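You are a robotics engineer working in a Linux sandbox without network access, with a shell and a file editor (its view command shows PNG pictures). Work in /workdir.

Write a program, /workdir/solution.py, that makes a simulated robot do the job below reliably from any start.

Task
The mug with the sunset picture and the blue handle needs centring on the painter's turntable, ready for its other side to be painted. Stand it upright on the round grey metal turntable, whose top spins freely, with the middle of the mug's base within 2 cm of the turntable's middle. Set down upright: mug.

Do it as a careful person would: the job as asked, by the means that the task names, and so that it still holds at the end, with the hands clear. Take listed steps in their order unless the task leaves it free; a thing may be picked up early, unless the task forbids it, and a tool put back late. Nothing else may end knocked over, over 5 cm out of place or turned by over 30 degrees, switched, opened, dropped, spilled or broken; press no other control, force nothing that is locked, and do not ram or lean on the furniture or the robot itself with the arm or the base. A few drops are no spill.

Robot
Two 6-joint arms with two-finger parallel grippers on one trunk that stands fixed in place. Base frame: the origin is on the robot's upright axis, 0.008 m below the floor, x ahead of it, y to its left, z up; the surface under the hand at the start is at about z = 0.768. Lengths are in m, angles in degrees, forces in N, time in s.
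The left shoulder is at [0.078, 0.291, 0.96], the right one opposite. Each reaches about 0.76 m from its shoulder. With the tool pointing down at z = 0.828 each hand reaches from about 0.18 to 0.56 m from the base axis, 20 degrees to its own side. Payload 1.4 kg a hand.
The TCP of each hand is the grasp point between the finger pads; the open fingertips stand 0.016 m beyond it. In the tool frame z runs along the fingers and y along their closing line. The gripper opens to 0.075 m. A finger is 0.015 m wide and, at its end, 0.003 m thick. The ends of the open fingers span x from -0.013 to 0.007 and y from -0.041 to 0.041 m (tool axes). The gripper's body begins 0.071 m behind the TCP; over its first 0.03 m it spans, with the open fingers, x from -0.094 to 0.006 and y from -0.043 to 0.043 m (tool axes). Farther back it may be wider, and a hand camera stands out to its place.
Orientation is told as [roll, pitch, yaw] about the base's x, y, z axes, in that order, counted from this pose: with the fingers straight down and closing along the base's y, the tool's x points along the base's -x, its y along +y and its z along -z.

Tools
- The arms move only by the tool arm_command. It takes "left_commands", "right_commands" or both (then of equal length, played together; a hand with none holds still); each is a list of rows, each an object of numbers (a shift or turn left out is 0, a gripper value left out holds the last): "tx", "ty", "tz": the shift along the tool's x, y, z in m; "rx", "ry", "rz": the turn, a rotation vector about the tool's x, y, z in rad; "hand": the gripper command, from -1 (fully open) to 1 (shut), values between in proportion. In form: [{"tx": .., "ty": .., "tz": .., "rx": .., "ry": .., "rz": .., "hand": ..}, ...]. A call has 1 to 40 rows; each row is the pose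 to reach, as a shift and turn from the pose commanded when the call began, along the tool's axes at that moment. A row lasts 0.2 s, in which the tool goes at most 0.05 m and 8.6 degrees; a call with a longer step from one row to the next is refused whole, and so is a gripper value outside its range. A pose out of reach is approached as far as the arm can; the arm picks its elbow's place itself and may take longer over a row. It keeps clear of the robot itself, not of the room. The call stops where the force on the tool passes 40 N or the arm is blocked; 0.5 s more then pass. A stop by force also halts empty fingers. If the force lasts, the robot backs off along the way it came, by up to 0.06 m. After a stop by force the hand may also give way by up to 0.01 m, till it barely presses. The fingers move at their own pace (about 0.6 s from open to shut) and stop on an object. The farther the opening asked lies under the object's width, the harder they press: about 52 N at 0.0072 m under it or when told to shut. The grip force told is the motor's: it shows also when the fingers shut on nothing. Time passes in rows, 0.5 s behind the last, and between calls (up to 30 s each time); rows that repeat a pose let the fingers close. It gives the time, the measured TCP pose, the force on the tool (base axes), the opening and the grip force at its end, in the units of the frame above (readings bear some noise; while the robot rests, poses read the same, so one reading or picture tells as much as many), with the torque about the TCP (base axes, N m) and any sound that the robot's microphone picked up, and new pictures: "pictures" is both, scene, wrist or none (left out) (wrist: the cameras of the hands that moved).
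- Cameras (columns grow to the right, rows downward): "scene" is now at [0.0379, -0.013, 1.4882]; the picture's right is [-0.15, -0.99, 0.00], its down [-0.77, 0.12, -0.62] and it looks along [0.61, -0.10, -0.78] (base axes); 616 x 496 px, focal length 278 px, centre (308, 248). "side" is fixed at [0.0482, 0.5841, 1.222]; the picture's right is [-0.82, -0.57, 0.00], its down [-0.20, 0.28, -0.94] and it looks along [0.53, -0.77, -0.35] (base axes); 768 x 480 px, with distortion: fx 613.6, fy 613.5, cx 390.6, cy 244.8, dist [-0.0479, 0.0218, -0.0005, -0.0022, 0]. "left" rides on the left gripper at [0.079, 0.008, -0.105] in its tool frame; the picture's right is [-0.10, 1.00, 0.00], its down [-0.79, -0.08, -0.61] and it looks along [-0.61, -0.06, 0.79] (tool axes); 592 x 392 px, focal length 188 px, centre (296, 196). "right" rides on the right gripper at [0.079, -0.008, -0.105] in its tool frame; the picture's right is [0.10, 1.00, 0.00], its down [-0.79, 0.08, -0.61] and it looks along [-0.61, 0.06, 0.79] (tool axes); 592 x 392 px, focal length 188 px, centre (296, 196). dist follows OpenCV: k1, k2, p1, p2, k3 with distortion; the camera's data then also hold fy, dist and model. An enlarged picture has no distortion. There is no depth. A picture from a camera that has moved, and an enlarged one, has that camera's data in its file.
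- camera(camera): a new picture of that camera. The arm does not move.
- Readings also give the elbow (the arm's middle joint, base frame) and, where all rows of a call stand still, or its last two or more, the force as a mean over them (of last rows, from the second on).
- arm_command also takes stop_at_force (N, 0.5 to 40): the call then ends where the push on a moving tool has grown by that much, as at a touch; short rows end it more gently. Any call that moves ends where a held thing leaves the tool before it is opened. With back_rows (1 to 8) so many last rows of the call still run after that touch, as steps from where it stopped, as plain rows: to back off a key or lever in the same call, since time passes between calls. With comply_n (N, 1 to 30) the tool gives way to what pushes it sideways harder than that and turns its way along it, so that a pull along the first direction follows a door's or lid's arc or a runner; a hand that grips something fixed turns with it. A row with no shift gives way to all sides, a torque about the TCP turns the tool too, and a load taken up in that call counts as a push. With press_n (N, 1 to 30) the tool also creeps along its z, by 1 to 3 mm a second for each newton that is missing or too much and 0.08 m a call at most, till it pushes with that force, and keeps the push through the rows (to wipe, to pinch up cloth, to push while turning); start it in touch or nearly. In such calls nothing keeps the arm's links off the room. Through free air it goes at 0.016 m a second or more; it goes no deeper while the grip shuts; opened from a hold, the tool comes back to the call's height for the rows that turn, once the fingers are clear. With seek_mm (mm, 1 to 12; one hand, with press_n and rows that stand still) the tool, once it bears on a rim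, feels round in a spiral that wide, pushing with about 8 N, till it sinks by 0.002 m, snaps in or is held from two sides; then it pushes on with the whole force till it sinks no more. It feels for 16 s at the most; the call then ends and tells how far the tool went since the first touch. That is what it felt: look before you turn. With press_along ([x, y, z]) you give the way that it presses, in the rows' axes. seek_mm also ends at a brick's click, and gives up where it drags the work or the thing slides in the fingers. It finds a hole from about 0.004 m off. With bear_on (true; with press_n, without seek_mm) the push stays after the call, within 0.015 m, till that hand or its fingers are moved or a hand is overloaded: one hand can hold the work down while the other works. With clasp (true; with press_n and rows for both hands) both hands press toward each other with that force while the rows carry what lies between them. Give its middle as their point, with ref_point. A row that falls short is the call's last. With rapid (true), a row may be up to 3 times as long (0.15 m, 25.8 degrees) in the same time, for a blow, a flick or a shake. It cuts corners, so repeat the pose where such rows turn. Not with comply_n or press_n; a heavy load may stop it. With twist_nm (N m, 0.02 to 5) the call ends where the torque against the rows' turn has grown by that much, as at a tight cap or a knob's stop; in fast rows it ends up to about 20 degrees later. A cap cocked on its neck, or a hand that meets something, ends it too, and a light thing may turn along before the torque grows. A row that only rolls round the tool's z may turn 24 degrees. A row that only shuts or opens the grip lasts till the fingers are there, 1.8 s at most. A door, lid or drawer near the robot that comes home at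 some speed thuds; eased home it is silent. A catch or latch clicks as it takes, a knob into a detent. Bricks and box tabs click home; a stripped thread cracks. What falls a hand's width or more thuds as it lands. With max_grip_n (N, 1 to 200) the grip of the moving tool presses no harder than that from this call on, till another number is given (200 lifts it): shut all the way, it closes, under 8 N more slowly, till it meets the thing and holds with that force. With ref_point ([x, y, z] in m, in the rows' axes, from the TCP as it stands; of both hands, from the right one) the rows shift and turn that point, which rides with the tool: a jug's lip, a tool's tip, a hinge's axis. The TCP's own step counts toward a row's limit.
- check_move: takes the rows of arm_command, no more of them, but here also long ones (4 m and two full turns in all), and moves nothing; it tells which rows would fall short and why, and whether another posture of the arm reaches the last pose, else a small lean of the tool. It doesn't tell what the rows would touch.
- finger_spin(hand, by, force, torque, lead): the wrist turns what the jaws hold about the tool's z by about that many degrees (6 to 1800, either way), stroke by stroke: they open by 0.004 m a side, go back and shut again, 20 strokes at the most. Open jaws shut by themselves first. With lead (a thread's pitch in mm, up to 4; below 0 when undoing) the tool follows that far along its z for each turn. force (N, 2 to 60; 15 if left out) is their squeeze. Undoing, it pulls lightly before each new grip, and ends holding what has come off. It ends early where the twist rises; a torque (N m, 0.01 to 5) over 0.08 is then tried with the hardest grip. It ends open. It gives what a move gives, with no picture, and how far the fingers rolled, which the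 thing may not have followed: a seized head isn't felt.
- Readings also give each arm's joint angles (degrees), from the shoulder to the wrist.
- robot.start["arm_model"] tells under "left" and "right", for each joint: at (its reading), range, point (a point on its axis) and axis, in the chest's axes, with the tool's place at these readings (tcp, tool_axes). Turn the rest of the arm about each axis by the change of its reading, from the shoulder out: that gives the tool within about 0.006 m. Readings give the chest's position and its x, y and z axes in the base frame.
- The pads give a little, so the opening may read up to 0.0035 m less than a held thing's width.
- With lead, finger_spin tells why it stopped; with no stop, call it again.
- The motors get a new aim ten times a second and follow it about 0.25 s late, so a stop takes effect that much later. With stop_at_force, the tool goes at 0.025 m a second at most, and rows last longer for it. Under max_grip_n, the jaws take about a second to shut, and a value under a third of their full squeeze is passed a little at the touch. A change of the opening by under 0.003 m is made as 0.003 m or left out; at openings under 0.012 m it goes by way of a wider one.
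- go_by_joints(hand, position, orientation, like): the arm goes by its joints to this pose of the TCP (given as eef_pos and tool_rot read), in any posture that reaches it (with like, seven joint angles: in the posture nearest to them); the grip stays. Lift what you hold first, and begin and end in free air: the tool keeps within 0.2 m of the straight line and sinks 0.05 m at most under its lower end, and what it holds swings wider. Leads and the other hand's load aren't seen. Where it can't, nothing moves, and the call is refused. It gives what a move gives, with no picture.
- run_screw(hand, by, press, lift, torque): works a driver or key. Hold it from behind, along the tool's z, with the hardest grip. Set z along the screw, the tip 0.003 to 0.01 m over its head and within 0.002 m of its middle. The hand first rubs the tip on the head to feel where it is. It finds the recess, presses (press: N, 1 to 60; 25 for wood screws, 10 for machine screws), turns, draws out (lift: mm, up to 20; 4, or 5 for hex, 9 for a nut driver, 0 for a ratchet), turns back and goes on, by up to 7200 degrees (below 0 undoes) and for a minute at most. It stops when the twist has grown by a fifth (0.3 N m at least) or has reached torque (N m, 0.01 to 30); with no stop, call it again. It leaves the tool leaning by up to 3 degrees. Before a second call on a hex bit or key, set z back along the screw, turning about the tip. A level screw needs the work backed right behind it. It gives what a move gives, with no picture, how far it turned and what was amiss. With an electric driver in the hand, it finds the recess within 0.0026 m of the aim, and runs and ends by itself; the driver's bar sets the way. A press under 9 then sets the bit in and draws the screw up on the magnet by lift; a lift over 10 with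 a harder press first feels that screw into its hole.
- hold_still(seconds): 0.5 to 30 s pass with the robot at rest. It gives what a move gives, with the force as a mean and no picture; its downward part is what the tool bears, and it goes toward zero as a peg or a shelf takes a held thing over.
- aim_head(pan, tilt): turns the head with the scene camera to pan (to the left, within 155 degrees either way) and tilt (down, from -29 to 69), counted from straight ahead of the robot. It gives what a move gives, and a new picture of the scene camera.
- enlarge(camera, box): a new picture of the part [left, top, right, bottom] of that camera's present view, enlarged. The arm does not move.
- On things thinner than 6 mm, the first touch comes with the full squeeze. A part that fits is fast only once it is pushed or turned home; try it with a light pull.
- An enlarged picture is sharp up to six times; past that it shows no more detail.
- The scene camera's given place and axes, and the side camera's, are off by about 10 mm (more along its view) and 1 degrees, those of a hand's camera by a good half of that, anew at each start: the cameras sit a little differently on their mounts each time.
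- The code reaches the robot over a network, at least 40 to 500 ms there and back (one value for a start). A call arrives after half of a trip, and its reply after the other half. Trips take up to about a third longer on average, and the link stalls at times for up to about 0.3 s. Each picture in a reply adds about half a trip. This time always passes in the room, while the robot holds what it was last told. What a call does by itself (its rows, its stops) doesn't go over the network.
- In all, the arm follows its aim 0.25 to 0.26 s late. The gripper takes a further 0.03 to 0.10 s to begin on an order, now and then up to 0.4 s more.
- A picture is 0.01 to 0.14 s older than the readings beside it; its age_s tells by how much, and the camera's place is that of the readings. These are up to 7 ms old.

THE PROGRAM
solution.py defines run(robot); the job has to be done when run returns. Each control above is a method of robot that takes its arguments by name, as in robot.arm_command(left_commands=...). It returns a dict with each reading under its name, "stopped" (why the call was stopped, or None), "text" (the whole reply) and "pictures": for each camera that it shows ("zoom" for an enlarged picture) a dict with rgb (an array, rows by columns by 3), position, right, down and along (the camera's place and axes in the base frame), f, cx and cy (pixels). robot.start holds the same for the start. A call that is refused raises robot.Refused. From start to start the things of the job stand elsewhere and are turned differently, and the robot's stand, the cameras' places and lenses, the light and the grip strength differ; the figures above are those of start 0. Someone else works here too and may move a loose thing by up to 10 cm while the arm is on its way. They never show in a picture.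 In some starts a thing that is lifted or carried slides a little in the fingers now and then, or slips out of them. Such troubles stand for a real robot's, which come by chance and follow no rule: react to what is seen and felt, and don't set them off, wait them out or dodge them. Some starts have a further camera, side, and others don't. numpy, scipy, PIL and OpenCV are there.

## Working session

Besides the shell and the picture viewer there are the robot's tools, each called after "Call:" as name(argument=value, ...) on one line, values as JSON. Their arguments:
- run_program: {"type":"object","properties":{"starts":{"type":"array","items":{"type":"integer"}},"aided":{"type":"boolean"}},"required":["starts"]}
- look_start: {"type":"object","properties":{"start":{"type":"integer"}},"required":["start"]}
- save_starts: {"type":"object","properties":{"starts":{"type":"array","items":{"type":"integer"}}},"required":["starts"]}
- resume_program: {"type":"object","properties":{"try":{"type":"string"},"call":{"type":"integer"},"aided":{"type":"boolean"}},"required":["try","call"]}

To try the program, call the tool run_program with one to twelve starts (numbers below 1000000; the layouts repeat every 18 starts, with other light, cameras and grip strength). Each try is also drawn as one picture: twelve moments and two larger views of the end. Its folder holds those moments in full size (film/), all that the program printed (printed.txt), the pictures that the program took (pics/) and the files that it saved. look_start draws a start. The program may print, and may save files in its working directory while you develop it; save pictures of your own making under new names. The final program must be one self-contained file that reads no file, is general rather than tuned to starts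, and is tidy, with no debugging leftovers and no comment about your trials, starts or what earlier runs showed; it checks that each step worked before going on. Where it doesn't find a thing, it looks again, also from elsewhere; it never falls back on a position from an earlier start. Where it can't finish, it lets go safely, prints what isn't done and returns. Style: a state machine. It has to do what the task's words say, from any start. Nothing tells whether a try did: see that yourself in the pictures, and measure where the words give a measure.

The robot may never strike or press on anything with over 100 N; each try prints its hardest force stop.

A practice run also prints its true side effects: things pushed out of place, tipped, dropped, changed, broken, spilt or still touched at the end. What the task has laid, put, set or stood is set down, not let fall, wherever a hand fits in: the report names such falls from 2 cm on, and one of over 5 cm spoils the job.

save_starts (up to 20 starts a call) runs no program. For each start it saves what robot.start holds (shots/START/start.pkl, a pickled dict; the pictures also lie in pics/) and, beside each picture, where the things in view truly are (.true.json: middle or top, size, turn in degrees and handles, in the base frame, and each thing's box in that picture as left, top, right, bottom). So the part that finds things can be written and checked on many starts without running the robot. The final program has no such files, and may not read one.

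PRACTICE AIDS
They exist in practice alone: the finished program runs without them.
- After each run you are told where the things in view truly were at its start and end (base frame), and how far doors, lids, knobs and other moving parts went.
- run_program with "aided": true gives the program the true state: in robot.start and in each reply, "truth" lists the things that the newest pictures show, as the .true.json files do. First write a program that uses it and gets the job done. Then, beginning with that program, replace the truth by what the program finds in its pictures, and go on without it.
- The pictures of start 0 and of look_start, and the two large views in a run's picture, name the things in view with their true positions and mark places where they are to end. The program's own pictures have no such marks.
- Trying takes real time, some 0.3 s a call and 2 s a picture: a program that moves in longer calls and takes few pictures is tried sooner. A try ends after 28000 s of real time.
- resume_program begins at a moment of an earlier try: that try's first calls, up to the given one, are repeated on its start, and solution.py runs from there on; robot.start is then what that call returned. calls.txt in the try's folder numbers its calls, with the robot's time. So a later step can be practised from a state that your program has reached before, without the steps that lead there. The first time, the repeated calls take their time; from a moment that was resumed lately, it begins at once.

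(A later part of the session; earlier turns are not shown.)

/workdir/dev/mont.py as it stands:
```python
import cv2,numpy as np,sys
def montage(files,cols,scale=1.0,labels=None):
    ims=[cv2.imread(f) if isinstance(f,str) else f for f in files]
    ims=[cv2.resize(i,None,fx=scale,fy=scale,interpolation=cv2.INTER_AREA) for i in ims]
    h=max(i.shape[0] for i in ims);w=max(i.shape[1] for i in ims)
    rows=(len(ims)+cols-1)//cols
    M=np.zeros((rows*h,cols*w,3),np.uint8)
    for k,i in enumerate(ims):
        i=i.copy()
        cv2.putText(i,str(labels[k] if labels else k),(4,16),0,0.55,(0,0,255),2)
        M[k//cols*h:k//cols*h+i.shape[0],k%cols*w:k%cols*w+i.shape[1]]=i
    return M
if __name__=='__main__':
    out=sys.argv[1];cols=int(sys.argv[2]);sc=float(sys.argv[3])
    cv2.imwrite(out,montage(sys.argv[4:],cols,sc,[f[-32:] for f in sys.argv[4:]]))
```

View /workdir/dev/m1.png

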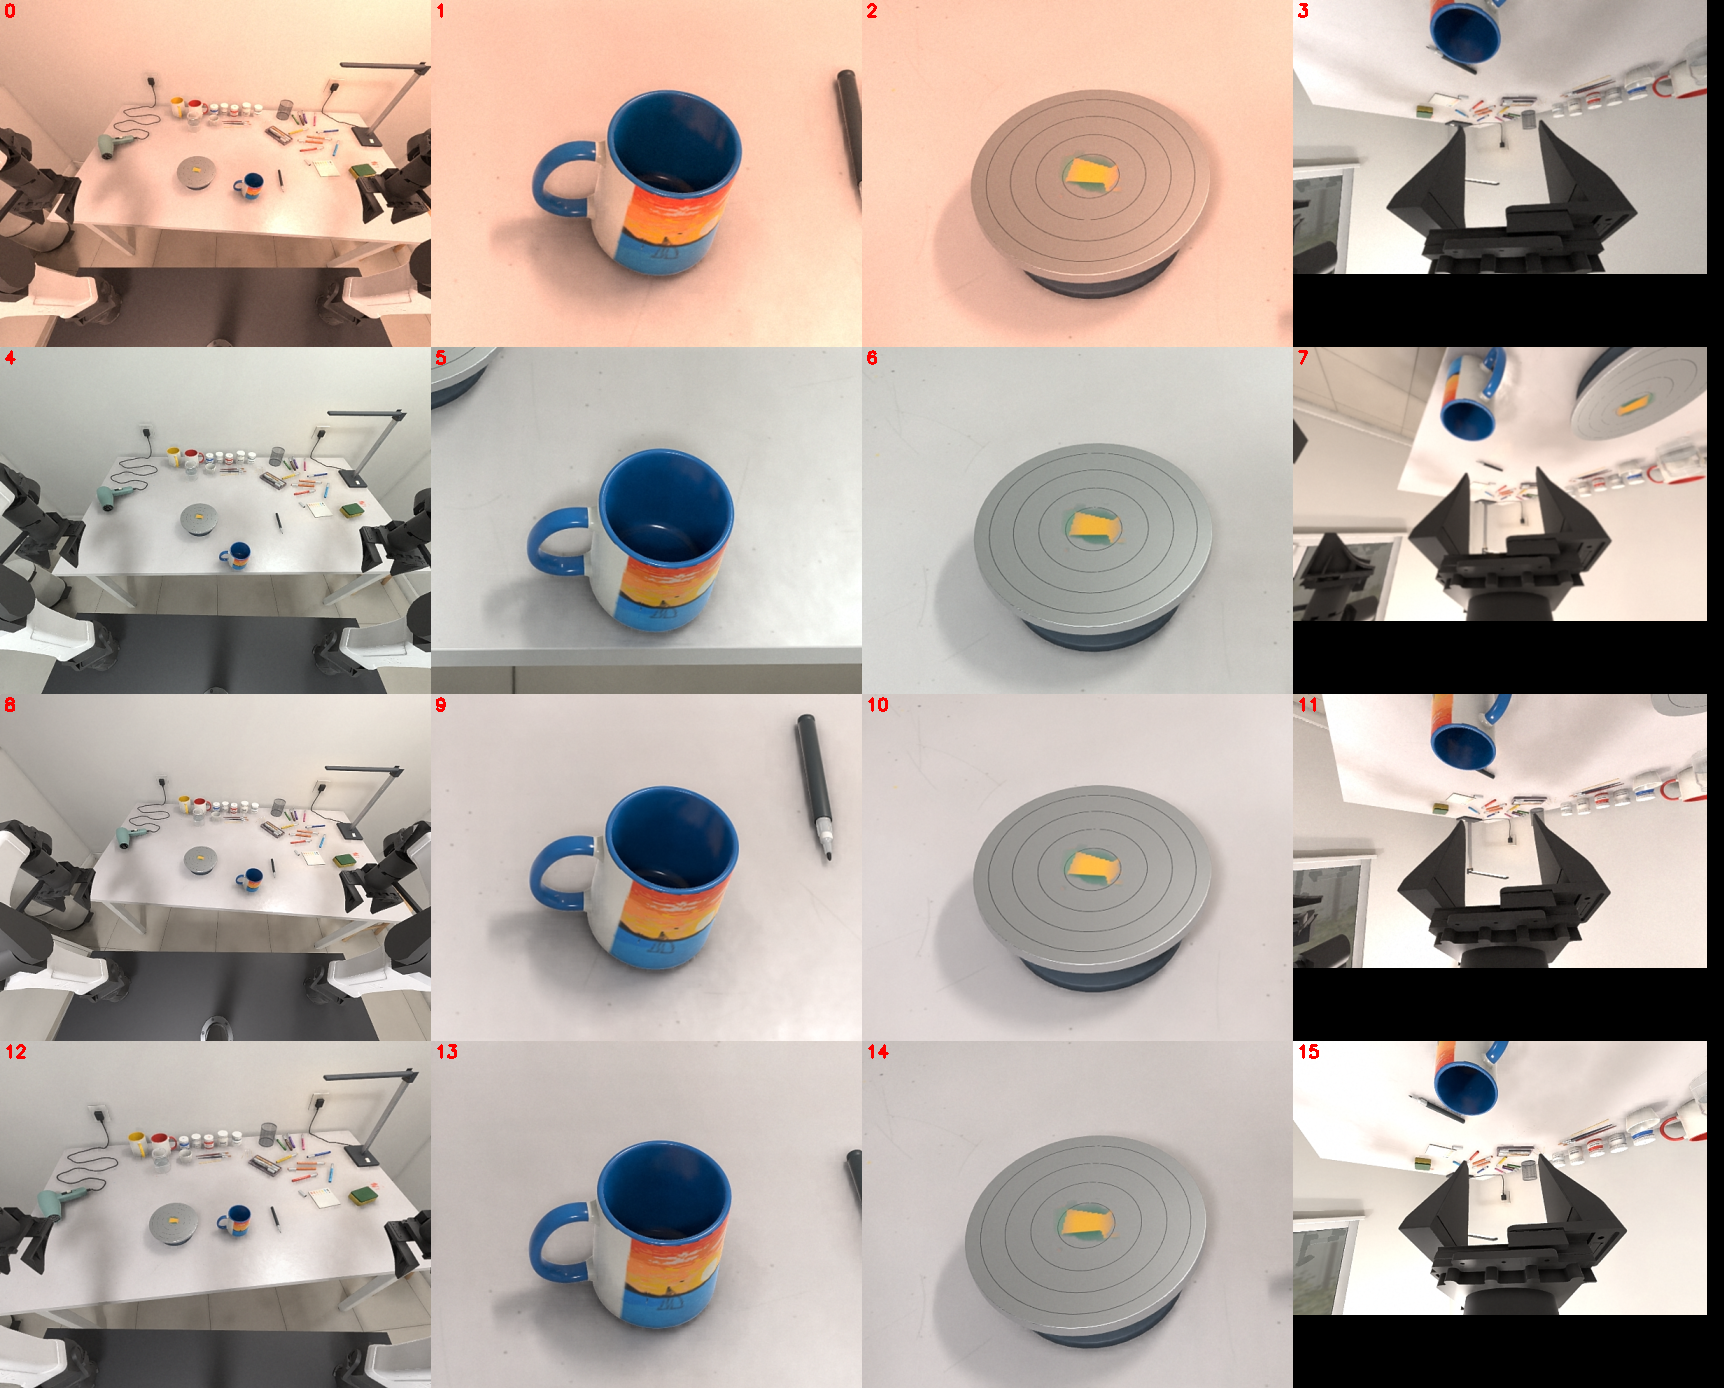

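```bash
cd /workdir && cat > dev/p1_head.py <<'E'
"""Stand the sunset mug in the middle of the painter's turntable.

The mug is wider than the gripper opens, so it is pinched by its wall at the rim, with the tool
leaning forward for reach. The head camera finds both things and guides the mug over the
turntable; the hand camera guides the fingers onto the rim. A mug that no single hand can take
all the way is first set down on a free spot of the table in between.
"""
from dataclasses import dataclass, replace

import cv2
import numpy as np
from scipy.optimize import least_squares
from scipy.spatial.transform import Rotation

UP = np.array([0.0, 0.0, 1.0])

# The things (m).
MUG_RADIUS, MUG_HEIGHT = 0.041, 0.096
LIP_RADIUS, FOOT_RADIUS = 0.0023, 0.005     # how the rim and the base are rounded
HANDLE_REACH = 0.083                        # from the mug's axis
WHEEL_RADIUS, WHEEL_HEIGHT = 0.09, 0.062
WHEEL_RINGS = (0.02, 0.04, 0.06, 0.078)     # lines engraved in the turntable's top
TABLE_Z = 0.768                             # rough; heights are measured from the things' sizes

# The robot.
FINGERTIP = np.array([0.006, 0.0, 0.013])   # between the tips that a hand camera sees, tool axes
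FINGER_END = 0.003
E
cat > dev/p2_vision.py <<'E'


# ---------------------------------------------------------------- geometry

def unit(v):
    return v / np.maximum(np.linalg.norm(v, axis=-1, keepdims=True), 1e-12)


def level(v):
    return np.array([v[0], v[1], 0.0])


def apart(a, b):
    """Distance between two points as seen from above."""
    return float(np.hypot(a[0] - b[0], a[1] - b[1]))


def towards(degrees):
    a = np.radians(degrees)
    return np.stack([np.cos(a), np.sin(a), np.zeros_like(a)], axis=-1)


def bearing(v):
    return float(np.degrees(np.arctan2(v[1], v[0])))


def wrap(degrees):
    return (degrees + 180) % 360 - 180


def angle_between(a, b):
    return float(np.degrees(np.arccos(np.clip(unit(a) @ unit(b), -1, 1))))


def turn(vector):
    return Rotation.from_rotvec(vector).as_matrix()


def turn_vector(matrix):
    return Rotation.from_matrix(matrix).as_rotvec()


def limited(v, length):
    return v * min(1.0, length / max(np.linalg.norm(v), 1e-12))


def across(axis, hint):
    """Two unit vectors at right angles to axis, the first as near to hint as can be."""
    first = unit(hint - (hint @ axis) * axis)
    return first, np.cross(axis, first)


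# ---------------------------------------------------------------- pictures

class View:
    """A picture, balanced so that the table is white, with its pinhole camera."""

    def __init__(self, picture):
        self.position = np.array(picture["position"], float)
        self.axes = np.array([picture[k] for k in ("right", "down", "along")], float)
        self.f = float(picture["f"])
        self.centre = np.array([picture["cx"], picture["cy"]], float) - 0.5
        rgb = cv2.GaussianBlur(np.asarray(picture["rgb"], np.float32), (0, 0), 0.8)
        self.size = np.array(rgb.shape[1::-1])
        some = rgb[::4, ::4].reshape(-1, 3)
        ranked = some[np.argsort(some.sum(1))]
        self.rgb = rgb / np.maximum(np.median(ranked[len(ranked) // 2:], axis=0), 1)
        red, green, blue = cv2.split(self.rgb)
        self.grey = (red + green + blue) / 3
        self.blueness = (blue - red) / (blue + red + 0.1)
        self.blue = (self.blueness > 0.27).astype(np.uint8)
        self.orange = ((self.blueness < -0.25) & (red > 0.5)).astype(np.uint8)
        self.black = ((self.grey < 0.42) & (np.abs(self.blueness) < 0.15)).astype(np.uint8)

    def project(self, points):
        q = (points - self.position) @ self.axes.T
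        return self.centre + self.f * q[..., :2] / np.maximum(q[..., 2:], 1e-3)

    def scale(self, points):
        """Pixels per metre at these points."""
        return self.f / np.maximum((points - self.position) @ self.axes[2], 1e-3)

    def rays(self, pixels):
        q = (np.asarray(pixels, float) - self.centre) / self.f
        return unit(q @ self.axes[:2] + self.axes[2])

    def shows(self, pixels, margin=0):
        return np.all((pixels >= margin) & (pixels <= self.size - 1 - margin), axis=-1)

    @staticmethod
    def sample(image, pixels):
        grid = np.clip(pixels, -1e4, 1e4).astype(np.float32).reshape(len(pixels), -1, 2)
        values = cv2.remap(np.asarray(image, np.float32), grid, None, cv2.INTER_LINEAR,
                           borderMode=cv2.BORDER_REPLICATE)
        return values.reshape(pixels.shape[:-1] + image.shape[2:])


class Plan:
    """A square of a level plane, on which a picture can be laid as if seen from above."""

    def __init__(self, view, middle, half, cell):
        steps = np.arange(-half, half + cell / 2, cell)
        x, y = np.meshgrid(steps, steps)
        self.cell = cell
        self.points = middle + np.dstack([x, y, np.zeros_like(x)])
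        self.pixels = view.project(self.points)
        self.seen = view.shows(self.pixels)

    def lay(self, image):
        return View.sample(image, self.pixels)

    def ring_mean(self, laid, inner, outer):
        """For each cell, the mean of the cells between two distances from it."""
        n = int(np.ceil(outer / self.cell))
        distance = np.hypot(*np.mgrid[-n:n + 1, -n:n + 1]) * self.cell
        ring = ((distance >= inner) & (distance <= outer)).astype(np.float32)
        return cv2.filter2D(laid, -1, ring / ring.sum())

    def peaks(self, score, least, spacing, count):
        score = np.where(self.seen, score, -np.inf)
        found = []
        while len(found) < count and score.max() > least:
            found.append(self.points[np.unravel_index(np.argmax(score), score.shape)])
            score[np.linalg.norm(self.points - found[-1], axis=2) < spacing] = -np.inf
        return found


def circle_outline(view, centre, axis, radius, angles, rounding=0.0):
    """Pixels and outward normals of a circle whose edge is rounded; angle 0 faces the camera."""
    near, side = across(axis, view.position - centre)
    cos, sin = np.cos(angles)[:, None], np.sin(angles)[:, None]
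    points = centre + (radius - rounding) * (cos * near + sin * side)
    pixels = view.project(points)
    along = unit(view.project(points + 1e-4 * (cos * side - sin * near)) - pixels)
    normals = along[:, ::-1] * [-1, 1]
    return pixels + normals * rounding * view.scale(points)[:, None], normals


def strongest_along(strength, offsets):
    """For each row of strengths, the place and height of its peak; nearer peaks count more."""
    rows = np.arange(len(strength))
    favoured = strength * np.exp(-0.5 * (offsets / offsets[-1]) ** 2)
    best = 1 + np.argmax(favoured[:, 1:-1], axis=1)
    before, peak, after = (strength[rows, best + k] for k in (-1, 0, 1))
    shift = np.clip(0.5 * (after - before) / np.maximum(2 * peak - before - after, 1e-6), -1, 1)
    return offsets[best] + shift * (offsets[1] - offsets[0]), peak


def fit_pose(misfit, centre, axis, tolerance):
    """The centre and axis of a round thing that make misfit(centre, axis) least."""
    basis = np.array(across(axis, np.eye(3)[np.argmin(np.abs(axis))]))

    def pose(x):
        return centre + 0.01 * x[:3], unit(axis + 0.1 * x[3:] @ basis)

    fit = least_squares(lambda x: misfit(*pose(x)), np.zeros(5), loss="cauchy",
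                        f_scale=tolerance, max_nfev=12, ftol=1e-3)
    return pose(fit.x)


# ---------------------------------------------------------------- the mug

RIM_ANGLES = np.linspace(0, 2 * np.pi, 72, endpoint=False)


@dataclass
class Mug:
    rim: np.ndarray         # the middle of its opening
    axis: np.ndarray        # from its base to its opening
    handle: np.ndarray      # from its axis to its handle

    @property
    def base(self):
        return self.rim - MUG_HEIGHT * self.axis

    @property
    def middle(self):
        return self.rim - MUG_HEIGHT / 2 * self.axis


def rim_outline(view, rim, axis):
    return circle_outline(view, rim - LIP_RADIUS * axis, axis, MUG_RADIUS, RIM_ANGLES, LIP_RADIUS)


def mug_outline(view, rim, axis):
    """The rim, then the near edge of the base and both flanks."""
    near, side = across(axis, view.position - rim)
    edge = np.arccos(MUG_RADIUS / max((view.position - rim) @ near, 1.1 * MUG_RADIUS))
    parts = [rim_outline(view, rim, axis),
             circle_outline(view, rim - (MUG_HEIGHT - FOOT_RADIUS) * axis, axis, MUG_RADIUS,
                            np.linspace(-edge, edge, 24), FOOT_RADIUS)]
    for angle in (-edge, edge):
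        out = np.cos(angle) * near + np.sin(angle) * side
        points = rim + MUG_RADIUS * out - np.linspace(0.15, 0.9, 14)[:, None] * MUG_HEIGHT * axis
        pixels = view.project(points)
        normal = unit(pixels[-1] - pixels[0])[::-1] * [1, -1] * np.sign(angle)
        parts.append((pixels, np.tile(normal, (len(pixels), 1))))
    return tuple(np.concatenate(part) for part in zip(*parts))


def blue_patches(view, least_area):
    """For the largest blue patches: the border, and its part that no gripper cuts off."""
    borders = cv2.findContours(view.blue, cv2.RETR_EXTERNAL, cv2.CHAIN_APPROX_NONE)[0]
    filled = cv2.drawContours(np.zeros_like(view.blue), borders, -1, 1, -1)
    gripper = cv2.morphologyEx(view.black & (1 - filled), cv2.MORPH_OPEN, np.ones((3, 3)))
    cut_off = cv2.dilate(gripper, np.ones((7, 7)))
    for border in sorted(borders, key=cv2.contourArea, reverse=True)[:4]:
        if cv2.contourArea(border) >= least_area:
            border = border[::1 + len(border) // 150, 0]
            free = border[(cut_off[border[:, 1], border[:, 0]] == 0) & view.shows(border, 2)]
            if len(free) >= 20:
                yield border, free


def rim_from_patch(view, border, free, expected_axis):
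    """The rim whose outline follows the free border of a blue patch."""
    rays = view.rays(border)
    widest = np.arccos(np.clip((rays @ rays.T).min(), -1, 1))
    rim = view.position + unit(rays.mean(0)) * MUG_RADIUS / np.sin(widest / 2)
    axis = expected_axis

    def misfit(rim, axis):
        pixels, normals = rim_outline(view, rim, axis)
        nearest = np.argmin((pixels ** 2).sum(1) - 2 * free @ pixels.T, axis=1)
        return np.r_[((free - pixels[nearest]) * normals[nearest]).sum(1),
                     8 * tolerance * (axis - expected_axis)]

    for tolerance in view.scale(rim) * np.array([0.005, 0.002, 0.0007]):
        rim, axis = fit_pose(misfit, rim, axis, tolerance)
    return rim, axis


def rim_support(view, rim, axis):
    """The share of the rim that shows as an edge of blue: of all of it, and of its open part."""
    pixels, normals = rim_outline(view, rim, axis)
    step = normals * max(2.0, 0.0018 * view.scale(rim))
    inside, outside = (view.sample(view.blueness, pixels + k * step) for k in (-1, 1))
    hidden = sum(view.sample(view.black, pixels + k * step) for k in (1, 2)) > 0.9
    in_view = view.shows(pixels, 2)
    edge = in_view & (inside > 0.2) & (inside - outside > 0.15)
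    return edge.mean(), edge.sum() / max((edge | in_view & ~hidden).sum(), 1)


def snap_mug(view, rim, axis):
    """Draw the whole outline of the mug onto the edges of the picture."""
    for reach in (0.006, 0.003, 0.002):
        reach = max(3.0, reach * view.scale(rim))
        pixels, normals = mug_outline(view, rim, axis)
        offsets = np.linspace(-reach, reach, 2 * int(reach) + 3)
        lines = pixels[:, None] + offsets[:, None] * normals[:, None]
        change = np.gradient(view.sample(view.rgb, lines), offsets, axis=1)
        strength = np.linalg.norm(change, axis=2)
        strength[:len(RIM_ANGLES)] = change[:len(RIM_ANGLES)] @ [1.5, 0, -0.75]
        found, peak = strongest_along(strength, offsets)
        open_view = view.shows(pixels, 3) & (view.sample(view.black, lines)[:, -2:].mean(1) < 0.5)
        weight = open_view * np.clip(peak / 0.08, 0, 1)
        edges = pixels + found[:, None] * normals
        rim, axis = fit_pose(
            lambda c, a: weight * ((mug_outline(view, c, a)[0] - edges) * normals).sum(1),
            rim, axis, reach / 4)
    return rim, axis


def handle_direction(view, rim, axis):
    """The way round the mug in which a handle covers the most blue."""
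    near, side = across(axis, view.position - rim)
    out = np.cos(RIM_ANGLES)[:, None] * near + np.sin(RIM_ANGLES)[:, None] * side
    bow = np.linspace(-1.3, 1.3, 15)[:, None]
    points = (rim + (0.03 * np.sin(bow) - 0.046) * axis
              + out[:, None] * (0.046 + (HANDLE_REACH - 0.051) * np.cos(bow)))
    sight = points + np.linspace(0, 0.15, 30)[:, None, None, None] * unit(view.position - points)
    depth = (rim - sight) @ axis
    off_axis = np.linalg.norm(np.cross(sight - rim, axis), axis=-1)
    behind = ((off_axis < MUG_RADIUS) & (depth > 0) & (depth < MUG_HEIGHT)).any(0)
    pixels = view.project(points)
    blue = cv2.GaussianBlur(view.blue.astype(np.float32), (0, 0), 0.002 * view.scale(rim))
    counted = ~behind & view.shows(pixels) & (view.sample(view.black, pixels) < 0.5)
    return out[np.argmax((counted * (view.sample(blue, pixels) - 0.6)).sum(1))]


def measure_mug(view, expected_rim, expected_axis=UP, most_lean=25):
    """The mug, known by its blue opening, or None."""
    best, most = None, 0.33
    for border, free in blue_patches(view, (0.014 * view.scale(expected_rim)) ** 2):
        rim, axis = rim_from_patch(view, border, free, expected_axis)
        of_all, of_open = rim_support(view, rim, axis)
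        if (of_all > most and of_open > 0.65 and abs(rim[2] - expected_rim[2]) < 0.11
                and angle_between(axis, expected_axis) < most_lean):
            best, most = (rim, axis), of_all
            if of_all > 0.5 and of_open > 0.9:
                break
    if best is None:
        return None
    rim, axis = snap_mug(view, *best)
    if rim_support(view, rim, axis)[0] < 0.8 * most:
        rim, axis = best
    return Mug(rim, axis, handle_direction(view, rim, axis))


def mug_candidates(view, table_z):
    """Places that look like a blue opening, best those with the sunset's orange beside it."""
    plan = Plan(view, np.array([0.55, 0.0, table_z + MUG_HEIGHT]), 0.6, 0.004)
    blue = plan.ring_mean(plan.lay(view.blue), 0, MUG_RADIUS)
    orange = plan.ring_mean(plan.lay(view.orange), MUG_RADIUS, 2 * MUG_RADIUS)
    return plan.peaks(blue * (1 + 5 * np.minimum(orange, 0.06)), 0.2, 0.12, 3)


# ---------------------------------------------------------------- the turntable

def wheel_candidates(view, table_z):
    """Places that look like a plain grey disc, best those with an orange mark in the middle."""
    plan = Plan(view, np.array([0.55, 0.0, table_z + WHEEL_HEIGHT]), 0.6, 0.004)
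    grey = plan.lay(view.grey)
    plain = plan.lay((np.abs(view.blueness) < 0.12) & (view.grey > 0.35))
    share = plan.ring_mean(plain, 0.03, WHEEL_RADIUS - 0.008)
    mean, square = (plan.ring_mean(plain * grey ** k, 0.03, WHEEL_RADIUS - 0.008)
                    / np.maximum(share, 0.01) for k in (1, 2))
    around = plan.ring_mean(np.maximum(grey, 0.7), WHEEL_RADIUS + 0.004, WHEEL_RADIUS + 0.04)
    spread = np.sqrt(np.maximum(square - mean ** 2, 0))
    mark = plan.ring_mean(plan.lay(view.orange), 0, 0.015)
    score = np.minimum(around - mean, 0.2) - spread + 0.5 * mark * share ** 4
    return plan.peaks(np.where((share > 0.4) & (around > 0.78), score, -1), 0.0, 0.1, 4)


def measure_wheel(view, expected):
    """The middle of the turntable's top, from its engraved rings, or None."""
    lines = cv2.morphologyEx(view.grey, cv2.MORPH_BLACKHAT, np.ones((5, 5))) / (view.grey + 0.05)
    plain = cv2.erode(((np.abs(view.blueness) < 0.2) & (view.grey > 0.25)).astype(np.uint8),
                      np.ones((7, 7)))
    lines = np.minimum(lines, 0.25) * plain

    plan = Plan(view, expected, 0.15, 0.001)
    laid = plan.lay(lines)
    distance = np.hypot(*np.mgrid[-90:91, -90:91]) * plan.cell
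    best = -np.inf
    for size in np.arange(0.92, 1.085, 0.02):
        pattern = sum(np.exp(-0.5 * ((distance - size * r) / 0.0012) ** 2) for r in WHEEL_RINGS)
        score = cv2.filter2D(laid, -1, (pattern - pattern.mean()).astype(np.float32))
        if score.max() > best:
            best = score.max()
            place = plan.points[np.unravel_index(np.argmax(score), score.shape)]
            top = view.position + (place - view.position) / size

    def outline(centre, axis):
        rings = [circle_outline(view, centre, axis, r, RIM_ANGLES) for r in WHEEL_RINGS[1:]]
        return tuple(np.concatenate(part) for part in zip(*rings))

    axis = UP
    for reach in (7, 4, 4):
        pixels, normals = outline(top, axis)
        offsets = np.arange(-reach, reach + 1.0)
        strength = view.sample(lines, pixels[:, None] + offsets[:, None] * normals[:, None])
        found, peak = strongest_along(strength, offsets)
        clear = view.shows(pixels, 3) & (peak > max(0.025, 2 * np.median(strength)))
        marks = pixels + found[:, None] * normals
        top, axis = fit_pose(lambda c, a: clear * ((outline(c, a)[0] - marks) * normals).sum(1),
                             top, axis, reach / 5)
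    on_rings = clear & (np.abs(found) < 1)
    if on_rings.mean() < 0.2 or on_rings.sum() < 0.6 * clear.sum() or angle_between(axis, UP) > 8:
        return None
    return top


# ---------------------------------------------------------------- the hand camera's mount

def mount_error(view, tcp, axes, opening):
    """How far the hand camera sits from its given place (tool axes), by the fingertips, or None."""
    span = (opening + FINGER_END) * axes[:, 1]
    middle = tcp + axes @ FINGERTIP
    across_px, down_px = np.meshgrid(np.arange(-25, 25, 0.25), np.arange(-25, 35, 0.25))
    rays = []
    for end in (middle - span / 2, middle + span / 2):
        pixels = view.project(end) + np.dstack([across_px, down_px])
        window = view.sample(view.grey, pixels)
        finger, ground = np.percentile(window[-40:], 10), np.percentile(window[:120], 30)
        dark = (window < (finger + ground) / 2).astype(np.uint8)
        count, labels, stats, _ = cv2.connectedComponentsWithStats(dark)
        if count < 2 or ground < 1.5 * finger or view.sample(view.blue, pixels).mean() > 0.02:
            return None
        rows, columns = np.nonzero(labels == 1 + np.argmax(stats[1:, cv2.CC_STAT_AREA]))
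        tip = columns[rows <= rows.min() + 6]
        if rows.min() == 0 or np.ptp(tip) > 32:
            return None
        rays.append(view.rays(pixels[rows.min(), int(round(tip.mean()))]))
    system = np.c_[-rays[0], rays[1]]
    lengths = np.linalg.lstsq(system, span, rcond=None)[0]
    error = middle - view.position - lengths @ np.array(rays) / 2
    if np.linalg.norm(system @ lengths - span) > 0.0025 or np.linalg.norm(error) > 0.03:
        return None
    return axes.T @ error
E
cat > dev/tv.py <<'E'
import pickle,sys,time,glob
sys.path.insert(0,'/workdir/dev')
from mont import montage
exec(open('/workdir/dev/p1_head.py').read()+open('/workdir/dev/p2_vision.py').read())
np.set_printoptions(precision=1,suppress=True,linewidth=170)
def mm(v): return np.round(np.array(v)*1000).astype(int)
def draw(pic,v,m,ring=None):
    im=cv2.resize(pic['rgb'][...,::-1],None,fx=2,fy=2,interpolation=cv2.INTER_CUBIC)
    if m is not None:
        for p in mug_outline(v,m.rim,m.axis)[0]: cv2.circle(im,tuple(np.round(p*2+.5).astype(int)),1,(0,255,0),-1)
        cv2.circle(im,tuple(np.round(v.project(m.middle+m.handle*0.078)*2).astype(int)),5,(255,0,255),-1)
    return im
def crop(im,c,h=300):
    return cv2.getRectSubPix(im,(2*h,2*h),(float(c[0]*2),float(c[1]*2)))
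def truth(r):
    T={t['name']:t for t in r.get('truth',[])}
    m=T.get('sunset mug'); rim=None
    if m:
        a=np.radians(m['yaw']); rim=np.array(m['centre'])+[0.021*np.cos(a),0.021*np.sin(a),0.048]
    w=T.get('middle of the banding wheel')
    return m,rim,(np.array(w['top']) if w else None)
E
cat > dev/t1.py <<'E'
exec(open('/workdir/dev/tv.py').read())
for run in ('003_start0','005_start1','005_start5'):
    L=dict(pickle.load(open(f'runs/{run}/log.pkl','rb')))
    r=L['ztop']; v=View(r['pictures']['zoom']); top=truth(r)[2]
    w=measure_wheel(v,top); print(run,None if w is None else mm(w-top))
    w=top if w is None else w
    rr=np.arange(0.01,0.1,0.0002); P=w+rr[:,None,None]*towards(np.r_[-100:-80,80:100.])
    pr=v.sample(v.grey,v.project(P)).mean(1)
    from scipy.signal import find_peaks
    print(rr[find_peaks(-pr,prominence=0.03)[0]]*1000, rr[np.argmax(np.diff(pr)*(rr[1:]>0.085))]*1000)
E
python3 dev/t1.py
cat > dev/t2.py <<'E'
exec(open('/workdir/dev/tv.py').read())
ims=[]
for run in sorted(glob.glob('runs/00[35]*')):
    L=pickle.load(open(f'{run}/log.pkl','rb')); print(run); sh=None
    for tag,r in L:
        m,rim,top=truth(r)
        if tag=='start':
            R=Rotation.from_euler('xyz',r['left_tool_rot'],degrees=True).as_matrix()@np.diag([-1,1,-1]); sh=mount_error(View(r['pictures']['left']),np.array(r['left_eef_pos']),R,0.075)
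        if tag=='head':
            v=View(r['pictures']['scene']); print(' cand',[mm(c-rim) for c in mug_candidates(v,TABLE_Z)],[mm(c-top) for c in wheel_candidates(v,TABLE_Z)])
        if tag in('zmug','zover','zend','far','near') and m:
            pic=r['pictures'].get('zoom') or r['pictures']['left']; v=View(pic); ex=''
            if tag[0]!='z':
                R=Rotation.from_euler('xyz',r['left_tool_rot'],degrees=True).as_matrix()@np.diag([-1,1,-1]); e=mount_error(v,np.array(r['left_eef_pos']),R,r['left_opening']); ex=None if e is None else mm(e-sh); v.position+=R@sh
            elif tag!='zmug':
                w=measure_wheel(v,top); ex='wheel '+str(None if w is None else mm(w-top))
            t=time.process_time(); g=measure_mug(v,rim); t=time.process_time()-t
            print(' ',tag,'%.2fs'%t,None if g is None else '%s %s tilt %d h %d %s'%(mm(g.middle-rim+0.048*UP),np.degrees(g.axis[:2]),m['tilt'],wrap(bearing(g.handle)-m['yaw']-180),np.array(rim_support(v,g.rim,g.axis))),ex)
            if run[-2:] in('t0','14','11') and len(ims)<16: ims.append(crop(draw(pic,v,g),v.project(rim-0.04*UP)))
cv2.imwrite('dev/m1.png',montage(ims[:12],4,0.75))
E
python3 dev/t2.py
```

```text
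003_start0 [ 4 13 11]
[21.2 41.2 60.2 78. ] 89.60000000000021
005_start1 [ -6 -11  -1]
[21.2 41.2 60.2 78. ] 89.60000000000021
005_start5 [  1 -10  -3]
[21.2 41.2 60.  78. ] 89.20000000000022
runs/003_start0
 cand [array([14, 11,  0])] [array([17, 14,  0]), array([445, 166,   0]), array([ 493, -166,    0]), array([-355,  -14,    0])]
  zmug 0.05s [11 11  2] [-0.3 -1.2] tilt 0 h 4 [1. 1.] 
  far 0.05s [  3 -28  26] [-0.8  6.1] tilt 0 h 0 [1. 1.] [ 0 -1  0]
  near 0.04s [ -2 -19  19] [-0.2  5.2] tilt 0 h 0 [1. 1.] None
  zover 0.05s [ 8 14  7] [0.4 2.3] tilt 3 h 2 [0.7 1. ] wheel [ 4 13 11]
  zend 0.04s [ 9 14  6] [-0.2 -0.6] tilt 0 h 4 [1. 1.] wheel [ 4 13 11]
runs/003_start14
 cand [array([-7, -3, 16])] [array([-4, -8, 16]), array([  32, -700,   16]), array([404, 144,  16]), array([-360,  -56,   16])]
  zmug 0.04s [ 7 -7 -1] [ 0.4 -0.5] tilt 0 h -1 [1. 1.] 
  far 0.04s [ 9 -1  3] [-2.3 -1.6] tilt 0 h 27 [1. 1.] [0 0 0]
  near 0.04s [ 5 -2  3] [-1.7 -2.7] tilt 0 h 0 [1. 1.] [0 0 0]
  zover 0.04s [ 8 -5  3] [-6.3  9.9] tilt 12 h 0 [0.8 1. ] wheel [ 6 -6  1]
  zend 0.04s [ 9 -5 -1] [ 0.8 -0.1] tilt 0 h 0 [1. 1.] wheel [ 4 -7  4]
runs/003_start4
 cand [array([ -4, -10,   0])] [array([  4, -10,   0]), array([424, 114,   0]), array([-360,   34,    0]), array([ 456, -210,    0])]
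  zmug 0.04s [  1 -10  -3] [ 0.3 -0.2] tilt 0 h 4 [1. 1.] 
  far 0.04s [ 1  2 -2] [ 0.1 -0.2] tilt 0 h -170 [1. 1.] None
  near 0.04s [1 1 0] [ 0.4 -0.9] tilt 0 h -3 [1. 1.] [-1  0  0]
  zover 0.00s None wheel [-4 -9  3]
  zend 0.00s None wheel [-4 -9  3]
runs/005_start1
 cand [array([-17,  -5,  15])] [array([-19, -11,  15]), array([397, 145,  15]), array([-375,   17,   15]), array([-375, -283,   15])]
  zmug 0.04s [-6 -7 -7] [ 0.6 -0.8] tilt 0 h 1 [1. 1.] 
  far 0.05s [  7 -20  11] [-3.9  1.2] tilt 0 h -2 [1. 1.] [0 0 0]
  near 0.04s [  3 -16  10] [-3.7  0.6] tilt 0 h -1 [1. 1.] None
  near 0.04s [  0 -16  11] [-3.6  0.5] tilt 0 h -1 [1. 1.] None
  zover 0.05s [  0 -11  -6] [4.9 1.8] tilt 4 h 1 [0.8 1. ] wheel [ -6 -11  -1]
  zend 0.04s [  1 -10  -7] [ 1.  -0.9] tilt 0 h 0 [1. 1.] wheel [ -6 -11  -1]
runs/005_start11
 cand [array([-18,  -3,   5])] [array([-10,  -8,   5]), array([378, 180,   5]), array([  90, -708,    5]), array([-370,  -16,    5])]
  zmug 0.04s [-6 -6 -5] [0.8 0.2] tilt 0 h -1 [1. 1.] 
  far 0.05s [ 3 -9  5] [-1.7  1.2] tilt 0 h -4 [1. 1.] [0 0 0]
  near 0.04s [ 2 -6  7] [-0.7  0.6] tilt 0 h 3 [1. 1.] [0 0 0]
  near 0.04s [ 3 -7  8] [-0.2  0.4] tilt 0 h 3 [0.9 1. ] None
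  zover 0.09s None wheel [-7 -6 -1]
  zend 0.04s [-1 -3 -7] [0.8 0.6] tilt 0 h 0 [1. 1.] wheel [-8 -6  0]
runs/005_start5
 cand [array([-14,  -2,  12])] [array([-10, -10,  12]), array([406, 102,  12]), array([-654, -462,   12]), array([-386, -246,   12])]
  zmug 0.04s [ 3 -9 -7] [ 0.2 -0.1] tilt 0 h 2 [1. 1.] 
  far 0.04s [ 4 -7  7] [-2.5 -0.3] tilt 0 h -4 [1. 1.] None
  near 0.04s [ 4 -9 10] [-1.6 -0.3] tilt 0 h -2 [1. 1.] None
  near 0.04s [ 3 -8 10] [-1.1 -0.6] tilt 0 h 3 [1. 1.] None
  zover 0.10s None wheel [  0 -10  -1]
  zend 0.04s [ 8 -9 -9] [0.3 0.3] tilt 0 h 0 [1. 1.] wheel [  2 -10  -3]
```

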